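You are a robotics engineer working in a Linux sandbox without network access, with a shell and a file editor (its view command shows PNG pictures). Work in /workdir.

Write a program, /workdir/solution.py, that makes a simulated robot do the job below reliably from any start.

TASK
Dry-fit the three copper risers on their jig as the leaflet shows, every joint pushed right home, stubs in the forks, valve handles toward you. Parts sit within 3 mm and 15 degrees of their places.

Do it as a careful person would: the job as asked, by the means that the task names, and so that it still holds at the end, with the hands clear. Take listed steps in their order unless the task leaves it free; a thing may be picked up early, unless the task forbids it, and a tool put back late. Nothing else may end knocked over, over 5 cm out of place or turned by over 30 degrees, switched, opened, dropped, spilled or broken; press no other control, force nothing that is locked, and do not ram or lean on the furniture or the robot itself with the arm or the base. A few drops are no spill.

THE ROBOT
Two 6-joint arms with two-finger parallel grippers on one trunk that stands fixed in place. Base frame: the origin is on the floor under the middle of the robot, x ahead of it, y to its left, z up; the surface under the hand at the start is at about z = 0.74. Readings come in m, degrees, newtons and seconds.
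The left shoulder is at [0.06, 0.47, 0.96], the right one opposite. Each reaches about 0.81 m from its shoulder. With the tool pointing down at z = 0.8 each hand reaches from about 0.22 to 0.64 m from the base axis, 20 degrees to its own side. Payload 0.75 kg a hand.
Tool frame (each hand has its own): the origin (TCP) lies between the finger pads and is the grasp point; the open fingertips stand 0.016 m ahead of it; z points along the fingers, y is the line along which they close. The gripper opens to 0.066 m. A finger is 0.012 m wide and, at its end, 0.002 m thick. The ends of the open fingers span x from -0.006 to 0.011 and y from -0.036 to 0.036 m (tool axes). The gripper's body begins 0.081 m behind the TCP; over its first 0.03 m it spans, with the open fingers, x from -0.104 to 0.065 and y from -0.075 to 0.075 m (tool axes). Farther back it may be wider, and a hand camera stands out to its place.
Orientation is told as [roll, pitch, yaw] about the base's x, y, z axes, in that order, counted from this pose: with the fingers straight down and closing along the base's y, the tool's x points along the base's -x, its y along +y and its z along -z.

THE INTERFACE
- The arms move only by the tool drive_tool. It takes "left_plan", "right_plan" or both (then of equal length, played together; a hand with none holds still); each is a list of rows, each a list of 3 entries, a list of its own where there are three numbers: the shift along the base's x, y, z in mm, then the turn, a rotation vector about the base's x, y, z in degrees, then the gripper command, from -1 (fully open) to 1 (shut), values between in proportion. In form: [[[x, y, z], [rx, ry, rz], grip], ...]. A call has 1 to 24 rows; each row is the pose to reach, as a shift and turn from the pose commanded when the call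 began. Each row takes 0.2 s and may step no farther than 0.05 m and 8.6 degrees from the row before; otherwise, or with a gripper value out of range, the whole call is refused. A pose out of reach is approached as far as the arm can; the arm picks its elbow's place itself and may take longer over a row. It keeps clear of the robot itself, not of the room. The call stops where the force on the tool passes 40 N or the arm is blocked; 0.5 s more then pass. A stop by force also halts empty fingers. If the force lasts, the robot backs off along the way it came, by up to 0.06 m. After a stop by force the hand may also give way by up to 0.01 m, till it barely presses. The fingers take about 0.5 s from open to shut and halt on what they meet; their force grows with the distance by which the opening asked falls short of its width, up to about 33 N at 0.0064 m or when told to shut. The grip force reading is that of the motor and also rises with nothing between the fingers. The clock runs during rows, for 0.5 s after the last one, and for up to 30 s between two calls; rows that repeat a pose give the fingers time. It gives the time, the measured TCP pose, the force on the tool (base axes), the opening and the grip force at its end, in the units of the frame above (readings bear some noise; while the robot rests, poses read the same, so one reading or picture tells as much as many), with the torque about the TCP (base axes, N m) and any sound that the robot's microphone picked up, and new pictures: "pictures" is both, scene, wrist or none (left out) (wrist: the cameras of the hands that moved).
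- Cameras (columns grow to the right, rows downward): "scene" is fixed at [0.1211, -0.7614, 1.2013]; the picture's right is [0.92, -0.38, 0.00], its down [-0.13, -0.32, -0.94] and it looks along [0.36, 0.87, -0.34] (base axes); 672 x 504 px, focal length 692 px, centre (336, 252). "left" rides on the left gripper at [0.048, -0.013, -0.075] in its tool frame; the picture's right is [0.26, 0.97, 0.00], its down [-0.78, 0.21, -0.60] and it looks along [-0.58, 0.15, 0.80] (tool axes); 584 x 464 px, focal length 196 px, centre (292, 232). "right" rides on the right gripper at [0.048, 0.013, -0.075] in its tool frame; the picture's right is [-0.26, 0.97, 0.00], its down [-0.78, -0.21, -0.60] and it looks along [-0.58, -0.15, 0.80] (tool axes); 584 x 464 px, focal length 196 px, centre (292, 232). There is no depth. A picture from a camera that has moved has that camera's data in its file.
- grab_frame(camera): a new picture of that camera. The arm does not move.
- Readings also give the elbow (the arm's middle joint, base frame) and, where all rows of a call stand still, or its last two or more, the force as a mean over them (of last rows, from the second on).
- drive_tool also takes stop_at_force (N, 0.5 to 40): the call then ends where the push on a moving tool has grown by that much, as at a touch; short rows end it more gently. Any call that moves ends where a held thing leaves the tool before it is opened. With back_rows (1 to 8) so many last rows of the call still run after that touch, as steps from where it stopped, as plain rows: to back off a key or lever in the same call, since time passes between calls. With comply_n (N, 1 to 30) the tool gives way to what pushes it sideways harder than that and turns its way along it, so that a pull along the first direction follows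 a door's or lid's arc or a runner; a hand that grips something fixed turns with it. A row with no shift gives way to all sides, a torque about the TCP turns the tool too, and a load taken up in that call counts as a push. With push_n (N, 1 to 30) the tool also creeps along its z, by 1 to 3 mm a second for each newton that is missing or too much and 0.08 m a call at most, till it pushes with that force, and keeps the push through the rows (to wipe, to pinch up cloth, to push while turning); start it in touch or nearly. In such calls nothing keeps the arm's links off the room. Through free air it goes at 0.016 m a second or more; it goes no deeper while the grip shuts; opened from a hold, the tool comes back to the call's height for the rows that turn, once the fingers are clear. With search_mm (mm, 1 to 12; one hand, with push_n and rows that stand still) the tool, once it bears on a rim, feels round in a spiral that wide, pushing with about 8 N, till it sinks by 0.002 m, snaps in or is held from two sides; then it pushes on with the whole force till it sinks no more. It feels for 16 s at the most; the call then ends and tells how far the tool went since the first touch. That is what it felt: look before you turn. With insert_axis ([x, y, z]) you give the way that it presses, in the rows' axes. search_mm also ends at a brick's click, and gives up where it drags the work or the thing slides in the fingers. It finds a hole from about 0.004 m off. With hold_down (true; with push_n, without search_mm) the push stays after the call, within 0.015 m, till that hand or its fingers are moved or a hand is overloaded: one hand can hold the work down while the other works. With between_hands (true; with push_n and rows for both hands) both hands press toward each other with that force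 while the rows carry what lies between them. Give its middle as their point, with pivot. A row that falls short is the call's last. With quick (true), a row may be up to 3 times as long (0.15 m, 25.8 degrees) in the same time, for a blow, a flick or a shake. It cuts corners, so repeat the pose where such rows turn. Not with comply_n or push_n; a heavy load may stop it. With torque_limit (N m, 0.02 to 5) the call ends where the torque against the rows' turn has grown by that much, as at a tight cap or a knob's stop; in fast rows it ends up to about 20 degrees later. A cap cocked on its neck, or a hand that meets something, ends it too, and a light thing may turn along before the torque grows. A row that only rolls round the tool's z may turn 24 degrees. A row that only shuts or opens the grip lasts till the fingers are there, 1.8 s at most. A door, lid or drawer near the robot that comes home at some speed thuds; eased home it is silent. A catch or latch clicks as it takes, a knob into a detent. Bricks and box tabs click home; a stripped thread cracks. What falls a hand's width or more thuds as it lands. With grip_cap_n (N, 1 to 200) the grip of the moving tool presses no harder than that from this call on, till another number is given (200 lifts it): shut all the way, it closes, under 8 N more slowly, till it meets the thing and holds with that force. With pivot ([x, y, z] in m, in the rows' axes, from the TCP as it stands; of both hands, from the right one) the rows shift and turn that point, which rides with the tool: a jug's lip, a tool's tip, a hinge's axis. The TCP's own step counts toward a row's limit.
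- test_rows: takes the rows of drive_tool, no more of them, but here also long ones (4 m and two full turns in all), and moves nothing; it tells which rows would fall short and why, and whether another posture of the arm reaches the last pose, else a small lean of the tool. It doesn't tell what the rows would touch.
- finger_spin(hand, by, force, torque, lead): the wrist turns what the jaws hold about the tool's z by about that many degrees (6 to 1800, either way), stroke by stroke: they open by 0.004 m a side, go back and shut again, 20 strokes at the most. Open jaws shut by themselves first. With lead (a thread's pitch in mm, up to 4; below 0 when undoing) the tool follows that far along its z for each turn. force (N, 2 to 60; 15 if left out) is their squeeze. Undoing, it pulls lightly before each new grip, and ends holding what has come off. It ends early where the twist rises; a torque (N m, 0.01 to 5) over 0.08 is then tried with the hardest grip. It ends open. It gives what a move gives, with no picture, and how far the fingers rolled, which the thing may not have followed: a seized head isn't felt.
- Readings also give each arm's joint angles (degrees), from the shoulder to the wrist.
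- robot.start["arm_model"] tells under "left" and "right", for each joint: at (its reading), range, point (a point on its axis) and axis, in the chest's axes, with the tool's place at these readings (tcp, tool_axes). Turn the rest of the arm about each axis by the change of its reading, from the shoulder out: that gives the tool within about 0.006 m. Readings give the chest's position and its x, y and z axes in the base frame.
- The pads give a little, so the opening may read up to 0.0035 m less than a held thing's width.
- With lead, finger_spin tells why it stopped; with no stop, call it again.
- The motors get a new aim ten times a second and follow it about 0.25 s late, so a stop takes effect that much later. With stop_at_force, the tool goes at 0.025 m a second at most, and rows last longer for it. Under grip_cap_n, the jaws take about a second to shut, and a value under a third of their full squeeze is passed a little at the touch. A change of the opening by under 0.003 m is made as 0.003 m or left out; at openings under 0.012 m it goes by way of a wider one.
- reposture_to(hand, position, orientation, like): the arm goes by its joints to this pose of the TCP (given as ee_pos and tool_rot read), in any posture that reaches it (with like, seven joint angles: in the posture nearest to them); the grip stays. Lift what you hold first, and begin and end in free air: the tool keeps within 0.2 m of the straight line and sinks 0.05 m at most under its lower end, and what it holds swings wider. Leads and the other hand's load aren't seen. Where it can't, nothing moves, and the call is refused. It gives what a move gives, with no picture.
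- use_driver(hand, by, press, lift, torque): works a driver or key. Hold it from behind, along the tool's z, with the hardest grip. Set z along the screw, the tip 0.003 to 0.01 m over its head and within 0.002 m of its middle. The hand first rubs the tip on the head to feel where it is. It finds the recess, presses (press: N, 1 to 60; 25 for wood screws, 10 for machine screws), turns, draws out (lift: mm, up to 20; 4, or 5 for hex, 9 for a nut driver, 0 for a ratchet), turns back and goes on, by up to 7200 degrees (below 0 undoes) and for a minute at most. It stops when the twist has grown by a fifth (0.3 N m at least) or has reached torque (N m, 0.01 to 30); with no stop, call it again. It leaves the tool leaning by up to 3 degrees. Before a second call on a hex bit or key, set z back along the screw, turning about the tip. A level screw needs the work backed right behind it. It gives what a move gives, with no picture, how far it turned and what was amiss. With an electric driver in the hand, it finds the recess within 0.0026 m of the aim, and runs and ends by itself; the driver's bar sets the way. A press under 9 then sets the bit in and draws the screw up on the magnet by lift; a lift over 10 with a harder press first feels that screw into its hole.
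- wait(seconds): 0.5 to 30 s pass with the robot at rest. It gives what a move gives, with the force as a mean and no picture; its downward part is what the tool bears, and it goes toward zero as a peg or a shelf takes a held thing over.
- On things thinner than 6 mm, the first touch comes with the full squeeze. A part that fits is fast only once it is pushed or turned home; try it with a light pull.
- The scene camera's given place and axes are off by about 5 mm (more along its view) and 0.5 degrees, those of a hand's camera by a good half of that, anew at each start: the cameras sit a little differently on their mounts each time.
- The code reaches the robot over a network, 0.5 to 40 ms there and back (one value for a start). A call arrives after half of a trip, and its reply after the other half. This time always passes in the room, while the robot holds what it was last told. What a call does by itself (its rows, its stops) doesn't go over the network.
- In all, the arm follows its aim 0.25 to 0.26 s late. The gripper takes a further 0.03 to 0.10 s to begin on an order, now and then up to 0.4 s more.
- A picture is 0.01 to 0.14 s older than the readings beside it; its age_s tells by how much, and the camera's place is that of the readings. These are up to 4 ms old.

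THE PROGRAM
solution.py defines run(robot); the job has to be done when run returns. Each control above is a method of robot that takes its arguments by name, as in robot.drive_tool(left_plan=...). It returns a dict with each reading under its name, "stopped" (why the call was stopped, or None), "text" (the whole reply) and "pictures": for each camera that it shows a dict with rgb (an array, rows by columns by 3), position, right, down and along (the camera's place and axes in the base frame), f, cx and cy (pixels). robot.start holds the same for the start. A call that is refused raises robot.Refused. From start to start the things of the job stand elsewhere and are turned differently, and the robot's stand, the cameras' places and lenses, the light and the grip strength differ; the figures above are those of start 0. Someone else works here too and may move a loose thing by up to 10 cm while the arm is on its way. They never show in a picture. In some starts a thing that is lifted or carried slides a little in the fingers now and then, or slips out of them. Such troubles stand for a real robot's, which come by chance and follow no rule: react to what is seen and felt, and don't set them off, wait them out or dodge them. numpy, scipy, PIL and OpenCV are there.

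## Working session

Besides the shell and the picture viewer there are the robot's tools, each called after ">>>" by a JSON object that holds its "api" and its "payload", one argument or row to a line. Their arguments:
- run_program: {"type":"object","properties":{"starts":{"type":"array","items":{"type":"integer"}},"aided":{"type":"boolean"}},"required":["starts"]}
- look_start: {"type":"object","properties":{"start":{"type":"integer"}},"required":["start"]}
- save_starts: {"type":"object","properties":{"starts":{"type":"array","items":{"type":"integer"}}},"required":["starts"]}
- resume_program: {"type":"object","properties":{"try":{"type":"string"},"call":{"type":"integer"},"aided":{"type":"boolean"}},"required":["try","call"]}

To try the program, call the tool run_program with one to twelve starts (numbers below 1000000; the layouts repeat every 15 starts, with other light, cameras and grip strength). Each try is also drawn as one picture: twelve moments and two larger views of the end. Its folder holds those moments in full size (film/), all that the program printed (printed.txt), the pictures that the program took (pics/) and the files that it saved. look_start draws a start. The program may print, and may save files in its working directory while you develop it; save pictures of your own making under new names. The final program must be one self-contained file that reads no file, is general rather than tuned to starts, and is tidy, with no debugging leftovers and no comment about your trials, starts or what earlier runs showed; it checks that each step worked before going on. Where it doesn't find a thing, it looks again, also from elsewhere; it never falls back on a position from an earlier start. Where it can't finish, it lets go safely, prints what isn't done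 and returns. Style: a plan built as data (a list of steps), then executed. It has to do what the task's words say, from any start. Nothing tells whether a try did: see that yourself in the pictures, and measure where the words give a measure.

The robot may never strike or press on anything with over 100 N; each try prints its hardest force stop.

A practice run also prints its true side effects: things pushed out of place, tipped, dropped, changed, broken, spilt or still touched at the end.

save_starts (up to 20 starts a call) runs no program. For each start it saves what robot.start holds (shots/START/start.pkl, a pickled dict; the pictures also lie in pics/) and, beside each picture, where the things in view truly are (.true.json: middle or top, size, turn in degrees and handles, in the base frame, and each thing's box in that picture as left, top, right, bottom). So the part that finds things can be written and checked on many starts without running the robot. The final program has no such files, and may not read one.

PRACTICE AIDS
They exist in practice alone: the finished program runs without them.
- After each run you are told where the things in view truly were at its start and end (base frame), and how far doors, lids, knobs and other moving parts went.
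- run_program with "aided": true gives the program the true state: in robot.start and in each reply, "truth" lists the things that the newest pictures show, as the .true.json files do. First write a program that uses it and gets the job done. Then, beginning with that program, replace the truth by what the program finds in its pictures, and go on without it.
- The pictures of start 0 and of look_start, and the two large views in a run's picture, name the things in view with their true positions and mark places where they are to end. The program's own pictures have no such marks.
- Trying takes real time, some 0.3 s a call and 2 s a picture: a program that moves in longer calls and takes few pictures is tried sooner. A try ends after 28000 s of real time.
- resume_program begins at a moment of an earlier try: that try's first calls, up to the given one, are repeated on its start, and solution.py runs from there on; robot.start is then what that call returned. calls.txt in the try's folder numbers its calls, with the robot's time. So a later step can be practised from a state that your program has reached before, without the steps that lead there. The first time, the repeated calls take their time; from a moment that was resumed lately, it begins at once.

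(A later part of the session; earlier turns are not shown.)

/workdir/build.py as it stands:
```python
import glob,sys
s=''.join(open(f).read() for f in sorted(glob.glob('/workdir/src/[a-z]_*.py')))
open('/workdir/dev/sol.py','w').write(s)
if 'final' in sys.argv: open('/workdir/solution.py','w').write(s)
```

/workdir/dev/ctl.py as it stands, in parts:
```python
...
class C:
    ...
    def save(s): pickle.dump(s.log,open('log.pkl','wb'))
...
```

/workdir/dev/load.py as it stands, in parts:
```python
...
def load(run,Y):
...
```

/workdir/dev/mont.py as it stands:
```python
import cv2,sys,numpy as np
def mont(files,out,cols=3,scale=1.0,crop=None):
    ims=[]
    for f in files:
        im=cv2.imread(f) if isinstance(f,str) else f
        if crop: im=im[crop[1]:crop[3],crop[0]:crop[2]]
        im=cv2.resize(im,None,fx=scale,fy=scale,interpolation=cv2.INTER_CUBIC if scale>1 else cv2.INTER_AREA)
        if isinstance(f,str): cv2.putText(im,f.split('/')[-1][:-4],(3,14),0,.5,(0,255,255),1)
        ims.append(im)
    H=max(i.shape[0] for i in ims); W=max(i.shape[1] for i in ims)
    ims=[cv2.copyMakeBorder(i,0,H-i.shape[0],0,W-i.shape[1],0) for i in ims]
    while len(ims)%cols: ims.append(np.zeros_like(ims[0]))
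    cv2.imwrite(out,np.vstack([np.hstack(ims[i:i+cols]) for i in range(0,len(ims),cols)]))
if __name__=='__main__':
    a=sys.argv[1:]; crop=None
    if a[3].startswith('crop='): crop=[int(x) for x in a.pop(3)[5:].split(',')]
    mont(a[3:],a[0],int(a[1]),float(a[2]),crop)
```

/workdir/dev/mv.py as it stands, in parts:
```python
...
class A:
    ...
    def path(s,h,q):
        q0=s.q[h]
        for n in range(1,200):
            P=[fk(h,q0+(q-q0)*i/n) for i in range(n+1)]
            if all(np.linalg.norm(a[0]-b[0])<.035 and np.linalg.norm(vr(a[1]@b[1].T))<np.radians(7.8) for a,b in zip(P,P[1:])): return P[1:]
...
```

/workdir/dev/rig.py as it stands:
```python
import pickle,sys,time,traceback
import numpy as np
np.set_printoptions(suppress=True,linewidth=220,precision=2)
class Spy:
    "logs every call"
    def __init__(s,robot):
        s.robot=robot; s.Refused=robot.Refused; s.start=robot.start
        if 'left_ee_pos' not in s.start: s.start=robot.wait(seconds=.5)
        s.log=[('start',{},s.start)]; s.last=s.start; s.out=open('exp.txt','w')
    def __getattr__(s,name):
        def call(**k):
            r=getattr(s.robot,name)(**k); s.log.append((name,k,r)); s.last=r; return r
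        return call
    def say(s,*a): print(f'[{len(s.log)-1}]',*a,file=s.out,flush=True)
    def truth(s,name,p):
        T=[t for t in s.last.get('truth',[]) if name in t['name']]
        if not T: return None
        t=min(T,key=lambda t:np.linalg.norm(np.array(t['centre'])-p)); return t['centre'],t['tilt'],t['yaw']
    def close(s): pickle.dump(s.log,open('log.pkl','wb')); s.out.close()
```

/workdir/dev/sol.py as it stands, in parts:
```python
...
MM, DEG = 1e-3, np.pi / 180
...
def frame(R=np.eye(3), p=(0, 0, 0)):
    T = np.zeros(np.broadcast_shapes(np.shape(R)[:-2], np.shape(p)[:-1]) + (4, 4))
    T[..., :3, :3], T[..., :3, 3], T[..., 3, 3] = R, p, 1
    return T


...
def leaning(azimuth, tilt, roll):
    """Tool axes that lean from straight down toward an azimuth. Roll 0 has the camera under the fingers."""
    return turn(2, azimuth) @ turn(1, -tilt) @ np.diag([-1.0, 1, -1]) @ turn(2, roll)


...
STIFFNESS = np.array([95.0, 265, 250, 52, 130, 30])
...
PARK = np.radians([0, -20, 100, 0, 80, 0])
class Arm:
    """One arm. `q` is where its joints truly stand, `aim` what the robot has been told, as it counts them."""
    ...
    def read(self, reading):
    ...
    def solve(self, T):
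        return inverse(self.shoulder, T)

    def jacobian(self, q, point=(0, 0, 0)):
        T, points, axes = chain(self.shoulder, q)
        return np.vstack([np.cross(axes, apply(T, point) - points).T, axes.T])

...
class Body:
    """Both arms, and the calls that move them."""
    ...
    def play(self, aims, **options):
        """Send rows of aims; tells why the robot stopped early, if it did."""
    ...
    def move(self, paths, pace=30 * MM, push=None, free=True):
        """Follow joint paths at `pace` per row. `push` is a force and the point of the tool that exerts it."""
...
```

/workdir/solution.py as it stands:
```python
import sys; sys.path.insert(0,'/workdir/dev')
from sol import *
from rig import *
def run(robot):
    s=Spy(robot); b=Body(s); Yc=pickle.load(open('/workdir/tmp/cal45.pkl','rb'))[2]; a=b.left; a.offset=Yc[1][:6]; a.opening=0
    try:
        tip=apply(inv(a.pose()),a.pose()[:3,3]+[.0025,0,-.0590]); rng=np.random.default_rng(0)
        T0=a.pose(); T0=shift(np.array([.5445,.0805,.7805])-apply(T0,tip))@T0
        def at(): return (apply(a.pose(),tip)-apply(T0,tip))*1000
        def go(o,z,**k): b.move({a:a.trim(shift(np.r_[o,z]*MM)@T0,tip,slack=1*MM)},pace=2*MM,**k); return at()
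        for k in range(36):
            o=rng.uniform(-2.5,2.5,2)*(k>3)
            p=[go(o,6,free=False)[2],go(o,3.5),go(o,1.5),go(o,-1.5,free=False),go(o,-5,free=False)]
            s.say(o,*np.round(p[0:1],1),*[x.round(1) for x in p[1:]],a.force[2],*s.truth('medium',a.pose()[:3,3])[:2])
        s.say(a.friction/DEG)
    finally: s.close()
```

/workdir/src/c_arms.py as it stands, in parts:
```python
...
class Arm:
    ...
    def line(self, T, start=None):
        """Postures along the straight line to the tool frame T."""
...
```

```bash
cd /workdir; python3 dev/mont.py tmp/m.png 2 1.3 runs/007_start6/pics/020_left.png runs/007_start6/pics/021_right.png runs/007_start6/pics/040_left.png runs/007_start6/pics/041_right.png; cat runs/007_start6/exp.txt | head -60; cat runs/008_start6/exp.txt; cat runs/008_start6/solution.py
```

```text
[4] go [ 0.13  1.12 -3.02  0.39  0.04  0.12] F [1.1, -1.1, 2.2] [0.06, 0.02, 0.01] w 0.0399 0.1
[5] go [ 0.6  -1.47  2.49 -0.7   0.14  0.57] F [-2.0, 3.6, 1.9] [0.07, 0.11, 0.01] w 0.0399 0.1
[6] go [-2.19 -0.51 -0.49  0.42 -0.17 -0.56] F [2.1, -0.8, 3.0] [-0.03, 0.03, 0.0] w 0.0399 0.0
[7] go [-0.62 -1.56  0.09 -0.29 -0.05  0.01] F [-3.2, 2.9, 3.4] [0.1, 0.02, -0.08] w 0.0399 0.0
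[8] shut [ 1.93  0.19  0.57 -0.39 -0.1   0.72] F [-2.3, 4.5, 3.0] [0.06, -0.02, 0.0] w 0.0133 25.4
clock: 20.9
left_ee_pos: [0.3982, 0.1592, 0.8035]
left_tool_rot: [12.5, 50.6, 152.7]
left_wrist_force: [-2.3, 4.5, 3.0]
left_mean force: [-2.9, 4.04, 3.75]
left_torque: [0.06, -0.02, 0.0]
left_width: 0.0133
left_grasp_force: 25.4
left_joint angles: [42.1, 26.1, 0.0, 130.9, -2.0, -28.7, -169.0]
left_elbow: [0.197, 0.3459, 1.2029]
right_ee_pos: [0.508, -0.0665, 0.8965]
right_tool_rot: [8.2, 53.8, -127.9]
right_wrist_force: [-2.5, -2.7, 0.9]
right_mean force: [-2.24, -2.26, 1.07]
right_torque: [-0.03, 0.08, -0.04]
right_width: 0.066
right_grasp_force: 0.0
right_joint angles: [42.1, 29.5, 0.0, 96.9, 11.4, -0.7, 162.6]
right_elbow: [0.2081, -0.3362, 1.192]
left joints allow a turn about the tool's z of: [0.0, -340.0]
chest position: [0.0001, 0.0002, 0.9599]
chest axes: [[1.0, 0.0, 0.0], [0.0, 1.0, 0.0], [0.0, 0.0, 1.0]]
[10] go [ 0.43  0.23  2.56  0.15 -0.32 -0.57] F [-0.8, -0.7, -6.1] [-0.06, -0.11, -0.03] w 0.0129 25.3
[12] go [-0.27  0.38 -1.51 -0.07  0.39  0.63] F [-5.8, 5.0, 0.7] [-0.09, -0.05, 0.02] w 0.0129 24.9
[13] go [ 1.93  0.79  4.25 -0.53 -0.38  0.25] F [-0.6, -0.5, 4.2] [0.13, 0.16, 0.04] w 0.0129 25.5
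[14] go [ 3.85  0.83  3.58 -0.39 -0.37  0.32] F [-4.8, 5.3, 6.1] [0.03, 0.14, -0.07] w 0.0129 24.3
[15] go [ 5.06  1.63  4.16 -0.41 -0.23  0.61] F [2.8, 1.4, 7.2] [0.04, 0.41, -0.01] w 0.0129 25.1
[19] z1 [ 3.03 -0.35  6.69 -0.57 -0.86 -0.05] F [0.7, 2.6, 12.5] [0.18, 0.64, -0.26] w 0.0129 25.0
[20] z-2 [ 3.78  0.23  9.13 -0.95 -0.67  0.33] F [0.4, 1.3, 14.9] [0.3, 0.83, -0.07] w 0.0129 24.8
[21] z-5 [ 4.52 -0.26 13.22 -1.01 -0.76  0.35] F [0.0, 0.6, 14.0] [0.09, 0.83, -0.2] w 0.0129 24.9
[22] z-8 [ 4.82 -0.12 16.41 -1.09 -0.58  0.6 ] F [0.8, 1.8, 15.6] [0.09, 0.86, -0.09] w 0.0129 25.5
[23] z-12 [ 3.63 -1.46 20.29 -1.11 -0.9   0.09] F [-3.5, 3.6, 19.9] [0.32, 1.02, -0.2] w 0.0129 25.4
[24] z-16 [ 4.35 -2.12 23.64 -1.78 -1.31  0.1 ] F [-2.4, 4.7, 21.9] [0.32, 0.98, -0.12] w 0.0129 24.7
[25] z-20 [10.65 -8.39 26.15 -2.7  -3.76 -0.42] F [-2.1, 4.0, 17.3] [0.32, 1.03, -0.19] w 0.0129 24.6
clock: 35.1
left_ee_pos: [0.5453, 0.0596, 0.8426]
left_tool_rot: [12.0, 55.1, 153.8]
left_wrist_force: [-2.1, 4.0, 17.3]
left_torque: [0.32, 1.03, -0.19]
left_width: 0.0129
left_grasp_force: 24.6
left_joint angles: [40.1, 40.8, 0.0, 89.5, -4.5, -6.3, -167.7]
left_elbow: [0.2449, 0.3151, 1.1482]
right_ee_pos: [0.5083, -0.0655, 0.8966]
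right_tool_rot: [8.0, 53.9, -128.3]
right_wrist_force: [-2.4, -0.5, 0.5]
right_torque: [-0.04, 0.07, 0.03]
right_width: 0.066
right_grasp_force: 0.1
right_joint angles: [42.1, 29.7, 0.0, 96.8, 11.8, -0.9, 162.6]
right_elbow: [0.2089, -0.3359, 1.191]
left joints allow a turn about the tool's z of: [10.0, -350.0]
chest position: [-0.0001, 0.0002, 0.9599]
chest axes: [[1.0, 0.0, 0.0003], [0.0, 1.0, 0.0], [-0.0003, 0.0, 1.0]]
[29] push [ 15.45 -11.03  -5.22  -3.87  -4.62   0.22] F [0.3, 3.2, 20.3] [0.45, 1.4, -0.14] w 0.0129 25.2
[4] go [ 1.29  1.98 -2.69  0.96 -0.39  0.43] F [0.3, -1.4, 1.4] [0.04, 0.03, 0.06] w 0.0299 0.1
[5] go [-2.81 -1.76  2.04 -0.44 -0.05 -0.33] F [-0.1, -1.2, 1.6] [0.11, 0.06, 0.0] w 0.0299 0.1
[6] go [ 0.05 -0.67  0.17 -0.05  0.09 -0.19] F [-3.2, 2.1, 3.2] [0.07, 0.04, -0.01] w 0.0299 0.0
   truth before [0.408, 0.172, 0.778] 0 [0.746, 0.811] tcp [405.75 171.97 804.57]
[7] shut [ 1.6  -0.94  0.47  0.04  0.17  0.05] F [-4.4, 3.9, 3.4] [0.0, -0.03, 0.06] w 0.0134 25.3
   truth shut [0.409, 0.172, 0.779] 2 [0.746, 0.812] tcp [407.3  171.7  804.87]
[9] go [-0.32 -2.28  2.34 -0.22 -0.25 -0.04] F [-1.0, -0.2, -5.0] [-0.05, -0.05, 0.0] w 0.0134 24.7
   truth up [0.409, 0.173, 0.87] 2 [0.837, 0.903] tcp [405.39 170.36 896.74]
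[10] go [ 3.47  4.09  1.73 -0.21  0.51  1.09] F [-8.2, 4.5, 0.5] [-0.05, -0.07, -0.05] w 0.0134 24.6
[11] go [ 0.1   2.2  -2.39 -0.09 -0.21  0.08] F [1.4, 0.2, 2.1] [0.02, 0.06, 0.02] w 0.0134 25.1
[12] go [-0.74 -0.55 -1.24  0.17  0.32  0.08] F [-6.4, 5.1, 1.1] [-0.02, -0.05, 0.03] w 0.0134 25.3
[13] go [-0.19 -0.51 -0.95  0.14 -0.53 -0.24] F [9.7, -4.5, -3.1] [0.01, 0.06, -0.01] w 0.0134 24.9
[14] go [ 0.26 -2.68  3.68 -0.38  0.07 -0.03] F [-0.4, 0.5, -3.6] [0.05, 0.01, -0.11] w 0.0134 25.6
   truth hover [0.545, 0.079, 0.822] 4 [0.789, 0.855] tcp [543.6   78.92 848.08]
shift [-1.4   0.92]
[17] go [ 0.65  0.02  0.24  0.13 -0.23 -0.19] F [7.3, -5.1, -2.5] [0.04, 0.07, -0.01] w 0.0134 25.3
   truth hover2 [0.544, 0.08, 0.82] 4 [0.787, 0.853] tcp [542.85  79.85 846.32]
!! stopped in row 10 (left hand): it sank and bears again, or is held from two sides; the commanded pose is now the measured one
[20] search [  7.33  -8.38 -20.96  -2.76  -2.76   0.36] F [0.6, 1.0, 1.2] [0.09, -0.06, 0.08] w 0.0114 24.8
clock: 44.7
left_ee_pos: [0.5323, 0.0655, 0.8122]
left_tool_rot: [7.1, 40.5, 111.5]
left_wrist_force: [0.6, 1.0, 1.2]
left_mean force: [-0.2, -0.19, 9.5]
left_torque: [0.09, -0.06, 0.08]
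left_width: 0.0114
left_grasp_force: 24.8
left_joint angles: [31.6, 49.1, 0.0, 70.7, -131.8, -40.8, -71.8]
left_elbow: [0.286, 0.3309, 1.1121]
right_ee_pos: [0.5047, 0.0153, 0.8975]
right_tool_rot: [4.5, -43.9, 41.9]
right_wrist_force: [-2.1, -3.2, -0.5]
right_mean force: [-1.39, -0.93, 0.7]
right_torque: [0.09, -0.05, -0.04]
right_width: 0.066
right_grasp_force: 0.1
right_joint angles: [47.3, 40.4, 0.0, 70.9, 1.9, 24.7, 2.1]
right_elbow: [0.2229, -0.2941, 1.1499]
left joints allow a turn about the tool's z of: [100.0, -240.0]
the left tool went since the first touch: [0.0029, -0.0065, -0.0172]
chest position: [0.0, 0.0003, 0.9599]
chest axes: [[1.0, 0.0, 0.0001], [0.0, 1.0, -0.0001], [-0.0001, 0.0001, 1.0]]
stopped in row 10 (left hand): it sank and bears again, or is held from two sides; the commanded pose is now the measured one
   truth search [0.549, 0.078, 0.806] 8 [0.772, 0.839] tcp [549.52  71.46 822.12]
clock: 46.3
left_ee_pos: [0.5322, 0.0655, 0.8122]
left_tool_rot: [7.1, 40.5, 111.4]
left_wrist_force: [-0.2, 0.5, 1.7]
left_mean force: [0.35, 0.26, 1.66]
left_torque: [0.02, -0.06, 0.05]
left_width: 0.0114
left_grasp_force: 25.3
left_joint angles: [31.6, 49.1, 0.0, 70.7, -131.8, -40.8, -71.8]
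left_elbow: [0.286, 0.3309, 1.1121]
right_ee_pos: [0.5051, 0.0157, 0.8982]
right_tool_rot: [4.6, -44.2, 41.8]
right_wrist_force: [1.9, 2.8, 1.0]
right_mean force: [1.96, 2.6, 0.48]
right_torque: [-0.09, 0.06, 0.03]
right_width: 0.066
right_grasp_force: 0.2
right_joint angles: [47.3, 40.4, 0.0, 70.9, 1.9, 24.3, 2.1]
right_elbow: [0.2229, -0.2941, 1.1499]
chest position: [0.0, 0.0002, 0.9599]
chest axes: [[1.0, 0.0, 0.0001], [0.0, 1.0, 0.0], [-0.0001, 0.0, 1.0]]
[23] open [  7.32  -8.39 -20.85  -2.76  -2.76   0.26] F [-1.2, 0.7, 0.6] [-0.02, -0.03, 0.07] w 0.0304 0.1
   truth open [0.548, 0.079, 0.806] 6 [0.773, 0.839] tcp [549.52  71.45 822.23]
import sys; sys.path.insert(0,'/workdir/dev')
from ctl import *
def G(h,p,tilt,roll=0,daz=0,az=None): return frame(lean(azim(h,p)+daz if az is None else az,tilt,roll),p)
def up(T,z,x=0,y=0): return frame(p=(x*MM,y*MM,z*MM))@T
def run(robot):
    out=open('exp.txt','w'); c=C(robot,pickle.load(open('/workdir/tmp/cal45.pkl','rb'))[2],out)
    def tr(tag):
        t=c.seen('medium',c.T(h)[:3,3]); print('   truth',tag,t['centre'],t['tilt'],t['foot_top_z'],'tcp',c.T(h)[:3,3]*1000,file=out); return t
    try:
        c.move({h:[np.radians([0,-20,100,0,80,0])] for h in SIDE})
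        J=frame(rz(np.radians(.4)),(.5439,.0016,.7594))
        c.move({'right':[c.solve('right',G('right',np.array([.50,.02,.90]),45,0))]})
        h='left'; p=app(J,np.array([-137,172,45])*MM); T=G(h,p,40,170)
        c.g[h]=width(.03)
        c.go(h,up(T,80),straight=False,tries=1); c.go(h,T); tr('before')
        c.grip(h,1); c.say(h,'shut',c.err(h,T)); c.shot('left'); tr('shut')
        c.go(h,up(T,90),tries=1); tr('up')
        p=app(J,np.array([0,80,22+58])*MM); T=G(h,p,40,170,az=-78)
        c.go(h,up(T,60),tries=1,straight=False); c.go(h,up(T,5)); c.shot('left','right'); t=tr('hover')
        tip=2*np.array(t['centre'])-c.T(h)[:3,3]; d=np.array([.545,.08])-tip[:2]; print('shift',d*1000,file=out)
        T=up(c.T(h),-5,*d*1000)
        c.go(h,up(T,3)); tr('hover2'); c.shot('left','right')
        c.send({h:[c.qc[h]]*10},push_n=20,search_mm=5,insert_axis=[0,0,-1]); c.say(h,'search',c.err(h,T)); print(c.r['text'],file=out); tr('search')
        c.shot('left','right')
        c.r=robot.wait(seconds=1); print(c.r['text'],file=out)
        c.grip(h,width(.03)); c.say(h,'open',c.err(h,T)); tr('open')
        c.shot('left','right')
    finally: c.save(); out.close()
```

View /workdir/tmp/m.png

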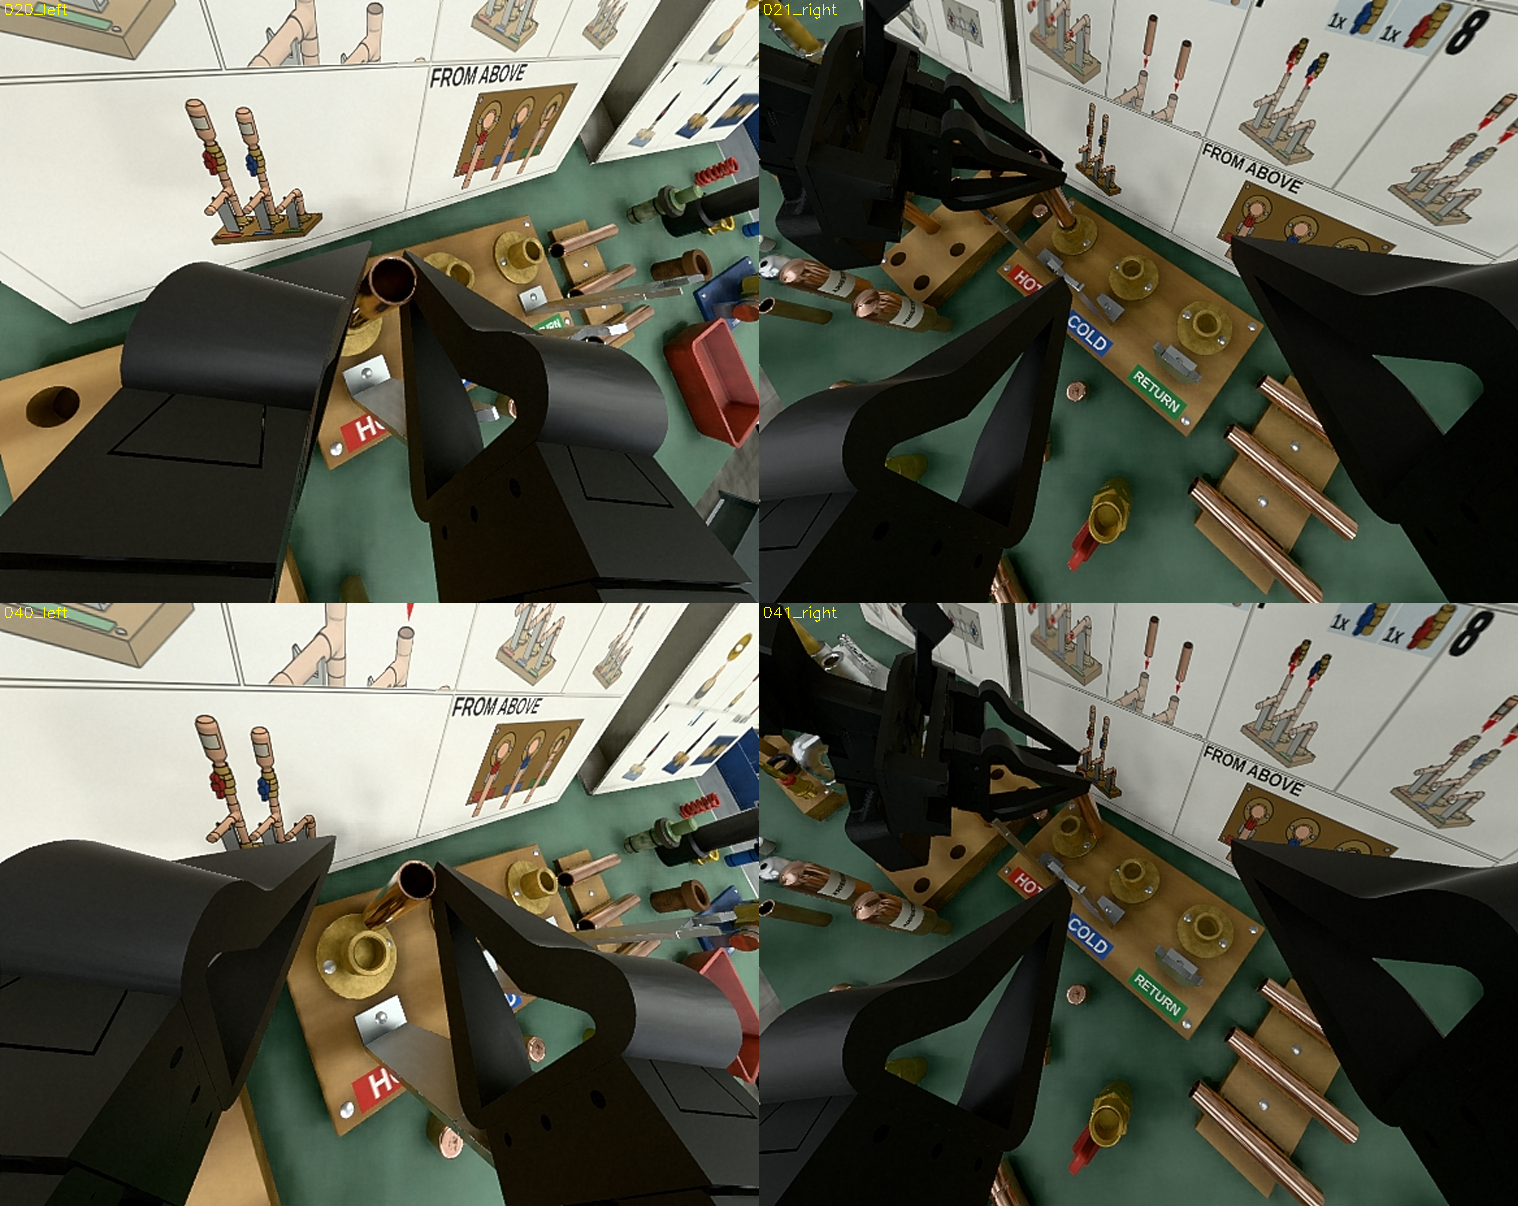

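```bash
cd /workdir; cat > solution.py <<'EOF'
import sys; sys.path.insert(0,'/workdir/dev')
from sol import *
from rig import *
def run(robot):
    s=Spy(robot); b=Body(s); a=b.left
    try:
        b.move({x:PARK for x in b.arms})
        T=frame(leaning(-80*DEG,55*DEG,180*DEG),(.54,.08,.90))
        for roll in (0,180):
            q=a.solve(frame(leaning(-80*DEG,55*DEG,roll*DEG),(.54,.08,.92))); s.say(q/DEG)
        q=a.solve(frame(leaning(-80*DEG,55*DEG,180*DEG),(.54,.08,.92)))
        b.move({a:q}); b.move({a:q},pace=2*MM)
        D=[]
        for j,step,n in ((0,.05,16),(3,.1,8),(4,.05,8),(1,.15,16),(2,.1,14)):
            base=a.aim.copy()
            for k in list(range(0,n+1))+list(range(n-1,-n-1,-1))+list(range(-n+1,1)):
                aim=base.copy(); aim[j]+=k*step*DEG
                b.play({a:aim[None]}); D.append(np.r_[j,k*step,a.counted/DEG,a.read_pose[:3,3]*1000,aim/DEG])
        np.save('stairs.npy',np.array(D))
    finally: s.close()
EOF
python3 build.py
```

```text
(no output)
```

>>> {"api": "run_program", "payload": {
  "starts": [6]
}}

```text
start 6: the program ran to its end; ended at 194 s after 256 calls; force stops 0; side effects: none; picture: runs/013_start6/film.png
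truly, at the start (base frame, m): medium cut tube middle [0.408, 0.172, 0.778], turned 90.0 degrees; medium cut tube middle [0.456, 0.218, 0.778], turned 90.0 degrees; medium cut tube middle [0.504, 0.172, 0.778], turned 90.0 degrees; bright copper tee middle [0.29, 0.131, 0.749], turned -154.0 degrees; bright copper tee middle [0.291, -0.084, 0.749], turned 169.0 degrees; bright copper elbow middle [0.38, -0.019, 0.749], turned 176.0 degrees; long cut tube middle [0.538, -0.19, 0.754], turned 0.0 degrees; bright end cap middle [0.546, 0.14, 0.747], turned 58.0 degrees; long cut tube middle [0.49, -0.19, 0.754], turned 0.0 degrees; bright end cap middle [0.433, -0.026, 0.747], turned 80.0 degrees; long cut tube middle [0.442, -0.19, 0.754], turned 0.0 degrees; bright end cap middle [0.425, 0.062, 0.747], turned 7.0 degrees; short cut tube middle [0.306, 0.251, 0.762], turned 70.0 degrees; short cut tube middle [0.437, 0.276, 0.762], turned -10.0 degrees; red-handled ball valve middle [0.385, -0.103, 0.765], turned -90.0 degrees; water hammer arrester middle [0.363, 0.21, 0.78], turned 49.0 degrees
truly, at the end (base frame, m): medium cut tube middle [0.408, 0.172, 0.778], turned 90.0 degrees; medium cut tube middle [0.456, 0.218, 0.778], turned 90.0 degrees; medium cut tube middle [0.504, 0.172, 0.778], turned 90.0 degrees; bright copper tee middle [0.29, 0.131, 0.749], turned -154.0 degrees; bright copper tee middle [0.291, -0.084, 0.749], turned 169.0 degrees; bright copper elbow middle [0.38, -0.019, 0.749], turned 176.0 degrees; long cut tube middle [0.538, -0.19, 0.754], turned 0.0 degrees; bright end cap middle [0.546, 0.14, 0.747], turned 58.0 degrees; long cut tube middle [0.49, -0.19, 0.754], turned 0.0 degrees; bright end cap middle [0.433, -0.026, 0.747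], turned 80.0 degrees; long cut tube middle [0.442, -0.19, 0.754], turned 0.0 degrees; bright end cap middle [0.425, 0.062, 0.747], turned 7.0 degrees; short cut tube middle [0.306, 0.251, 0.762], turned 70.0 degrees; short cut tube middle [0.437, 0.276, 0.762], turned -10.0 degrees; red-handled ball valve middle [0.385, -0.103, 0.765], turned -90.0 degrees; water hammer arrester middle [0.363, 0.21, 0.78], turned 49.0 degrees
```

```bash
cd /workdir; cat runs/013_start6/exp.txt; cat > dev/plot.py <<'EOF'
import numpy as np,cv2
COL=[(200,60,0),(0,0,220),(0,150,0),(160,0,160),(0,140,200),(90,90,90)]
def panel(series,title='',w=480,h=340,dots=True,line=True):
    im=np.full((h,w,3),255,np.uint8); A=np.vstack([np.c_[x,y] for x,y in series]); lo,hi=A.min(0),A.max(0); hi=np.maximum(hi,lo+1e-9)
    f=lambda x,y:(np.c_[50+(np.asarray(x)-lo[0])/(hi[0]-lo[0])*(w-65),h-25-(np.asarray(y)-lo[1])/(hi[1]-lo[1])*(h-50)]).round().astype(np.int32)
    for k in range(5):
        x,y=lo+(hi-lo)*k/4; u,v=f([x],[y])[0]
        cv2.line(im,(50,int(v)),(w-15,int(v)),(225,)*3); cv2.line(im,(int(u),25),(int(u),h-25),(225,)*3)
        cv2.putText(im,f'{y:.3g}',(2,int(v)+4),0,.38,(0,0,0)); cv2.putText(im,f'{x:.3g}',(int(u)-14,h-8),0,.38,(0,0,0))
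    for k,(x,y) in enumerate(series):
        P=f(x,y)
        if line: cv2.polylines(im,[P],False,COL[k%6],1,16)
        if dots:
            for p in P: cv2.circle(im,tuple(map(int,p)),2,COL[k%6],-1)
    cv2.putText(im,title,(55,16),0,.5,(0,0,0)); return im
def sheet(ims,cols,out='/workdir/tmp/m.png'):
    ims=list(ims)
    while len(ims)%cols: ims.append(np.full_like(ims[0],255))
    cv2.imwrite(out,np.vstack([np.hstack(ims[i:i+cols]) for i in range(0,len(ims),cols)]))
EOF
python3 - <<'EOF'
import sys; sys.path.insert(0,'dev')
from plot import *
D=np.load('runs/013_start6/stairs.npy'); ims=[]
for j in (0,3,4,1,2):
    d=D[D[:,0]==j]; ims.append(panel([(d[:,1],d[:,2+j]-d[0,2+j])],f'joint {j}'))
ims.append(panel([(np.arange(len(D)),D[:,2+j]-D[0,2+j]) for j in range(6)],'all',dots=False))
sheet(ims,3)
EOF
```

```text
[1] [-26.88  38.29  76.06 -63.99  46.81  91.91]
[1] [-26.88  38.29  76.06 -63.99  46.81 -88.09]
```

View /workdir/tmp/m.png

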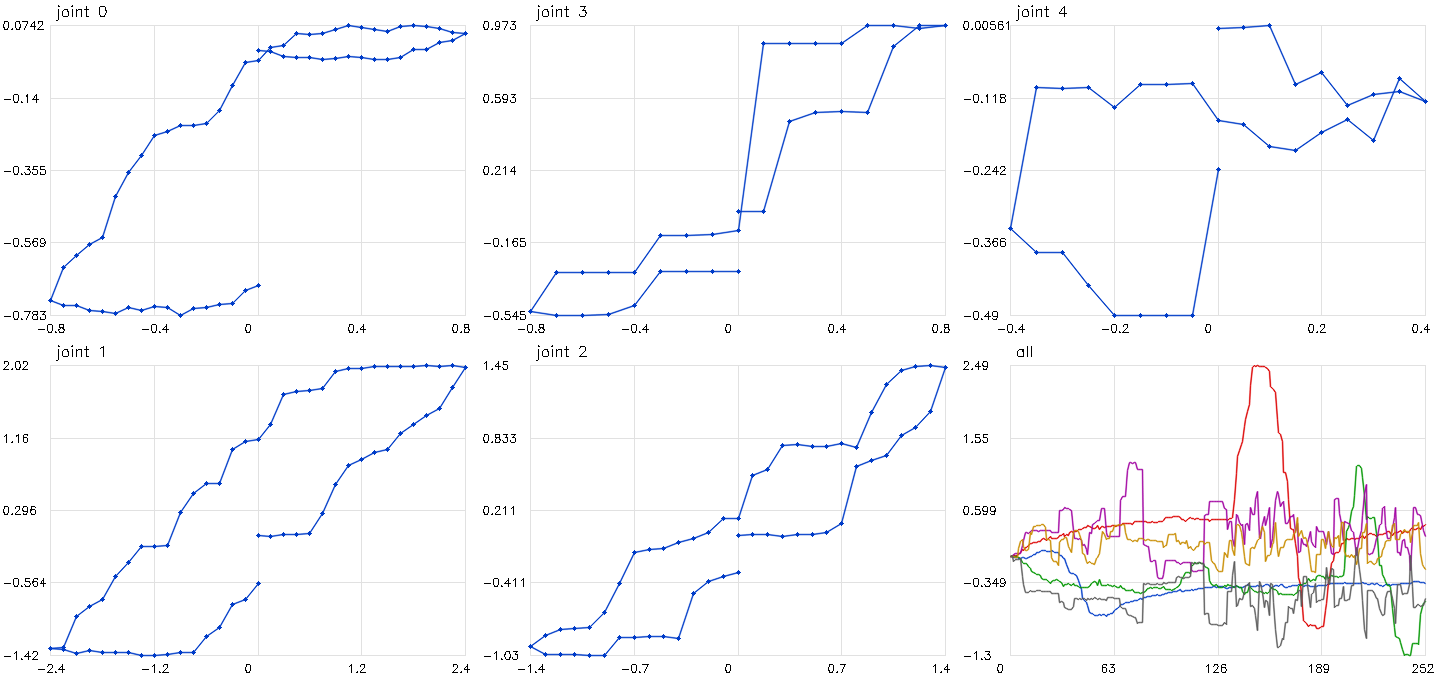

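```bash
cd /workdir; cat > tmp/st.py <<'EOF'
import sys; sys.path.insert(0,'dev')
from plot import *
from sol import *
import pickle
np.set_printoptions(suppress=True,linewidth=220,precision=2)
D=np.load('runs/013_start6/stairs.npy'); L=pickle.load(open('runs/013_start6/log.pkl','rb'))[-len(D):]
a=Arm('left',L[0][2]); tau=[]
for n,k,r in L:
    a.read(r); tau.append(-a.jacobian(a.counted).T@np.r_[r['left_wrist_force'],r['left_torque']])
tau=np.array(tau); q=D[:,2:8]; aim=D[:,11:17]; x=np.arange(len(D))
ims=[]
for j in range(6):
    e=(aim-q)[:,j]; ims.append(panel([(x,e-e.mean()),(x,(tau[:,j]-tau[:,j].mean())/STIFFNESS[j]/DEG)],f'joint {j}: aim-q (blue), tau/K (red)',w=760,h=300,dots=False))
sheet(ims,2)
print(L[5][2]['text'])
EOF
python3 tmp/st.py
```

```text
clock: 14.2
left_ee_pos: [0.5403, 0.0783, 0.921]
left_tool_rot: [0.0, 55.5, 100.4]
left_wrist_force: [-3.9, 1.7, 0.6]
left_torque: [0.01, -0.03, 0.04]
left_width: 0.066
left_grasp_force: 0.1
left_joint angles: [27.0, 38.4, 0.0, 76.1, 64.8, 46.4, 87.8]
left_elbow: [0.2671, 0.364, 1.1581]
right_ee_pos: [0.3774, -0.4695, 1.1262]
right_tool_rot: [-0.2, -20.2, -0.2]
right_wrist_force: [2.6, 0.7, 1.3]
right_torque: [0.09, 0.07, -0.06]
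right_width: 0.066
right_grasp_force: 0.0
right_joint angles: [0.3, -20.1, 0.0, 100.2, -0.4, 79.7, 0.5]
right_elbow: [0.0131, -0.47, 1.262]
left joints allow a turn about the tool's z of: [260.0, -80.0]
chest position: [0.0001, 0.0002, 0.9599]
chest axes: [[1.0, 0.0, 0.0], [0.0, 1.0, 0.0], [0.0, 0.0, 1.0]]
```

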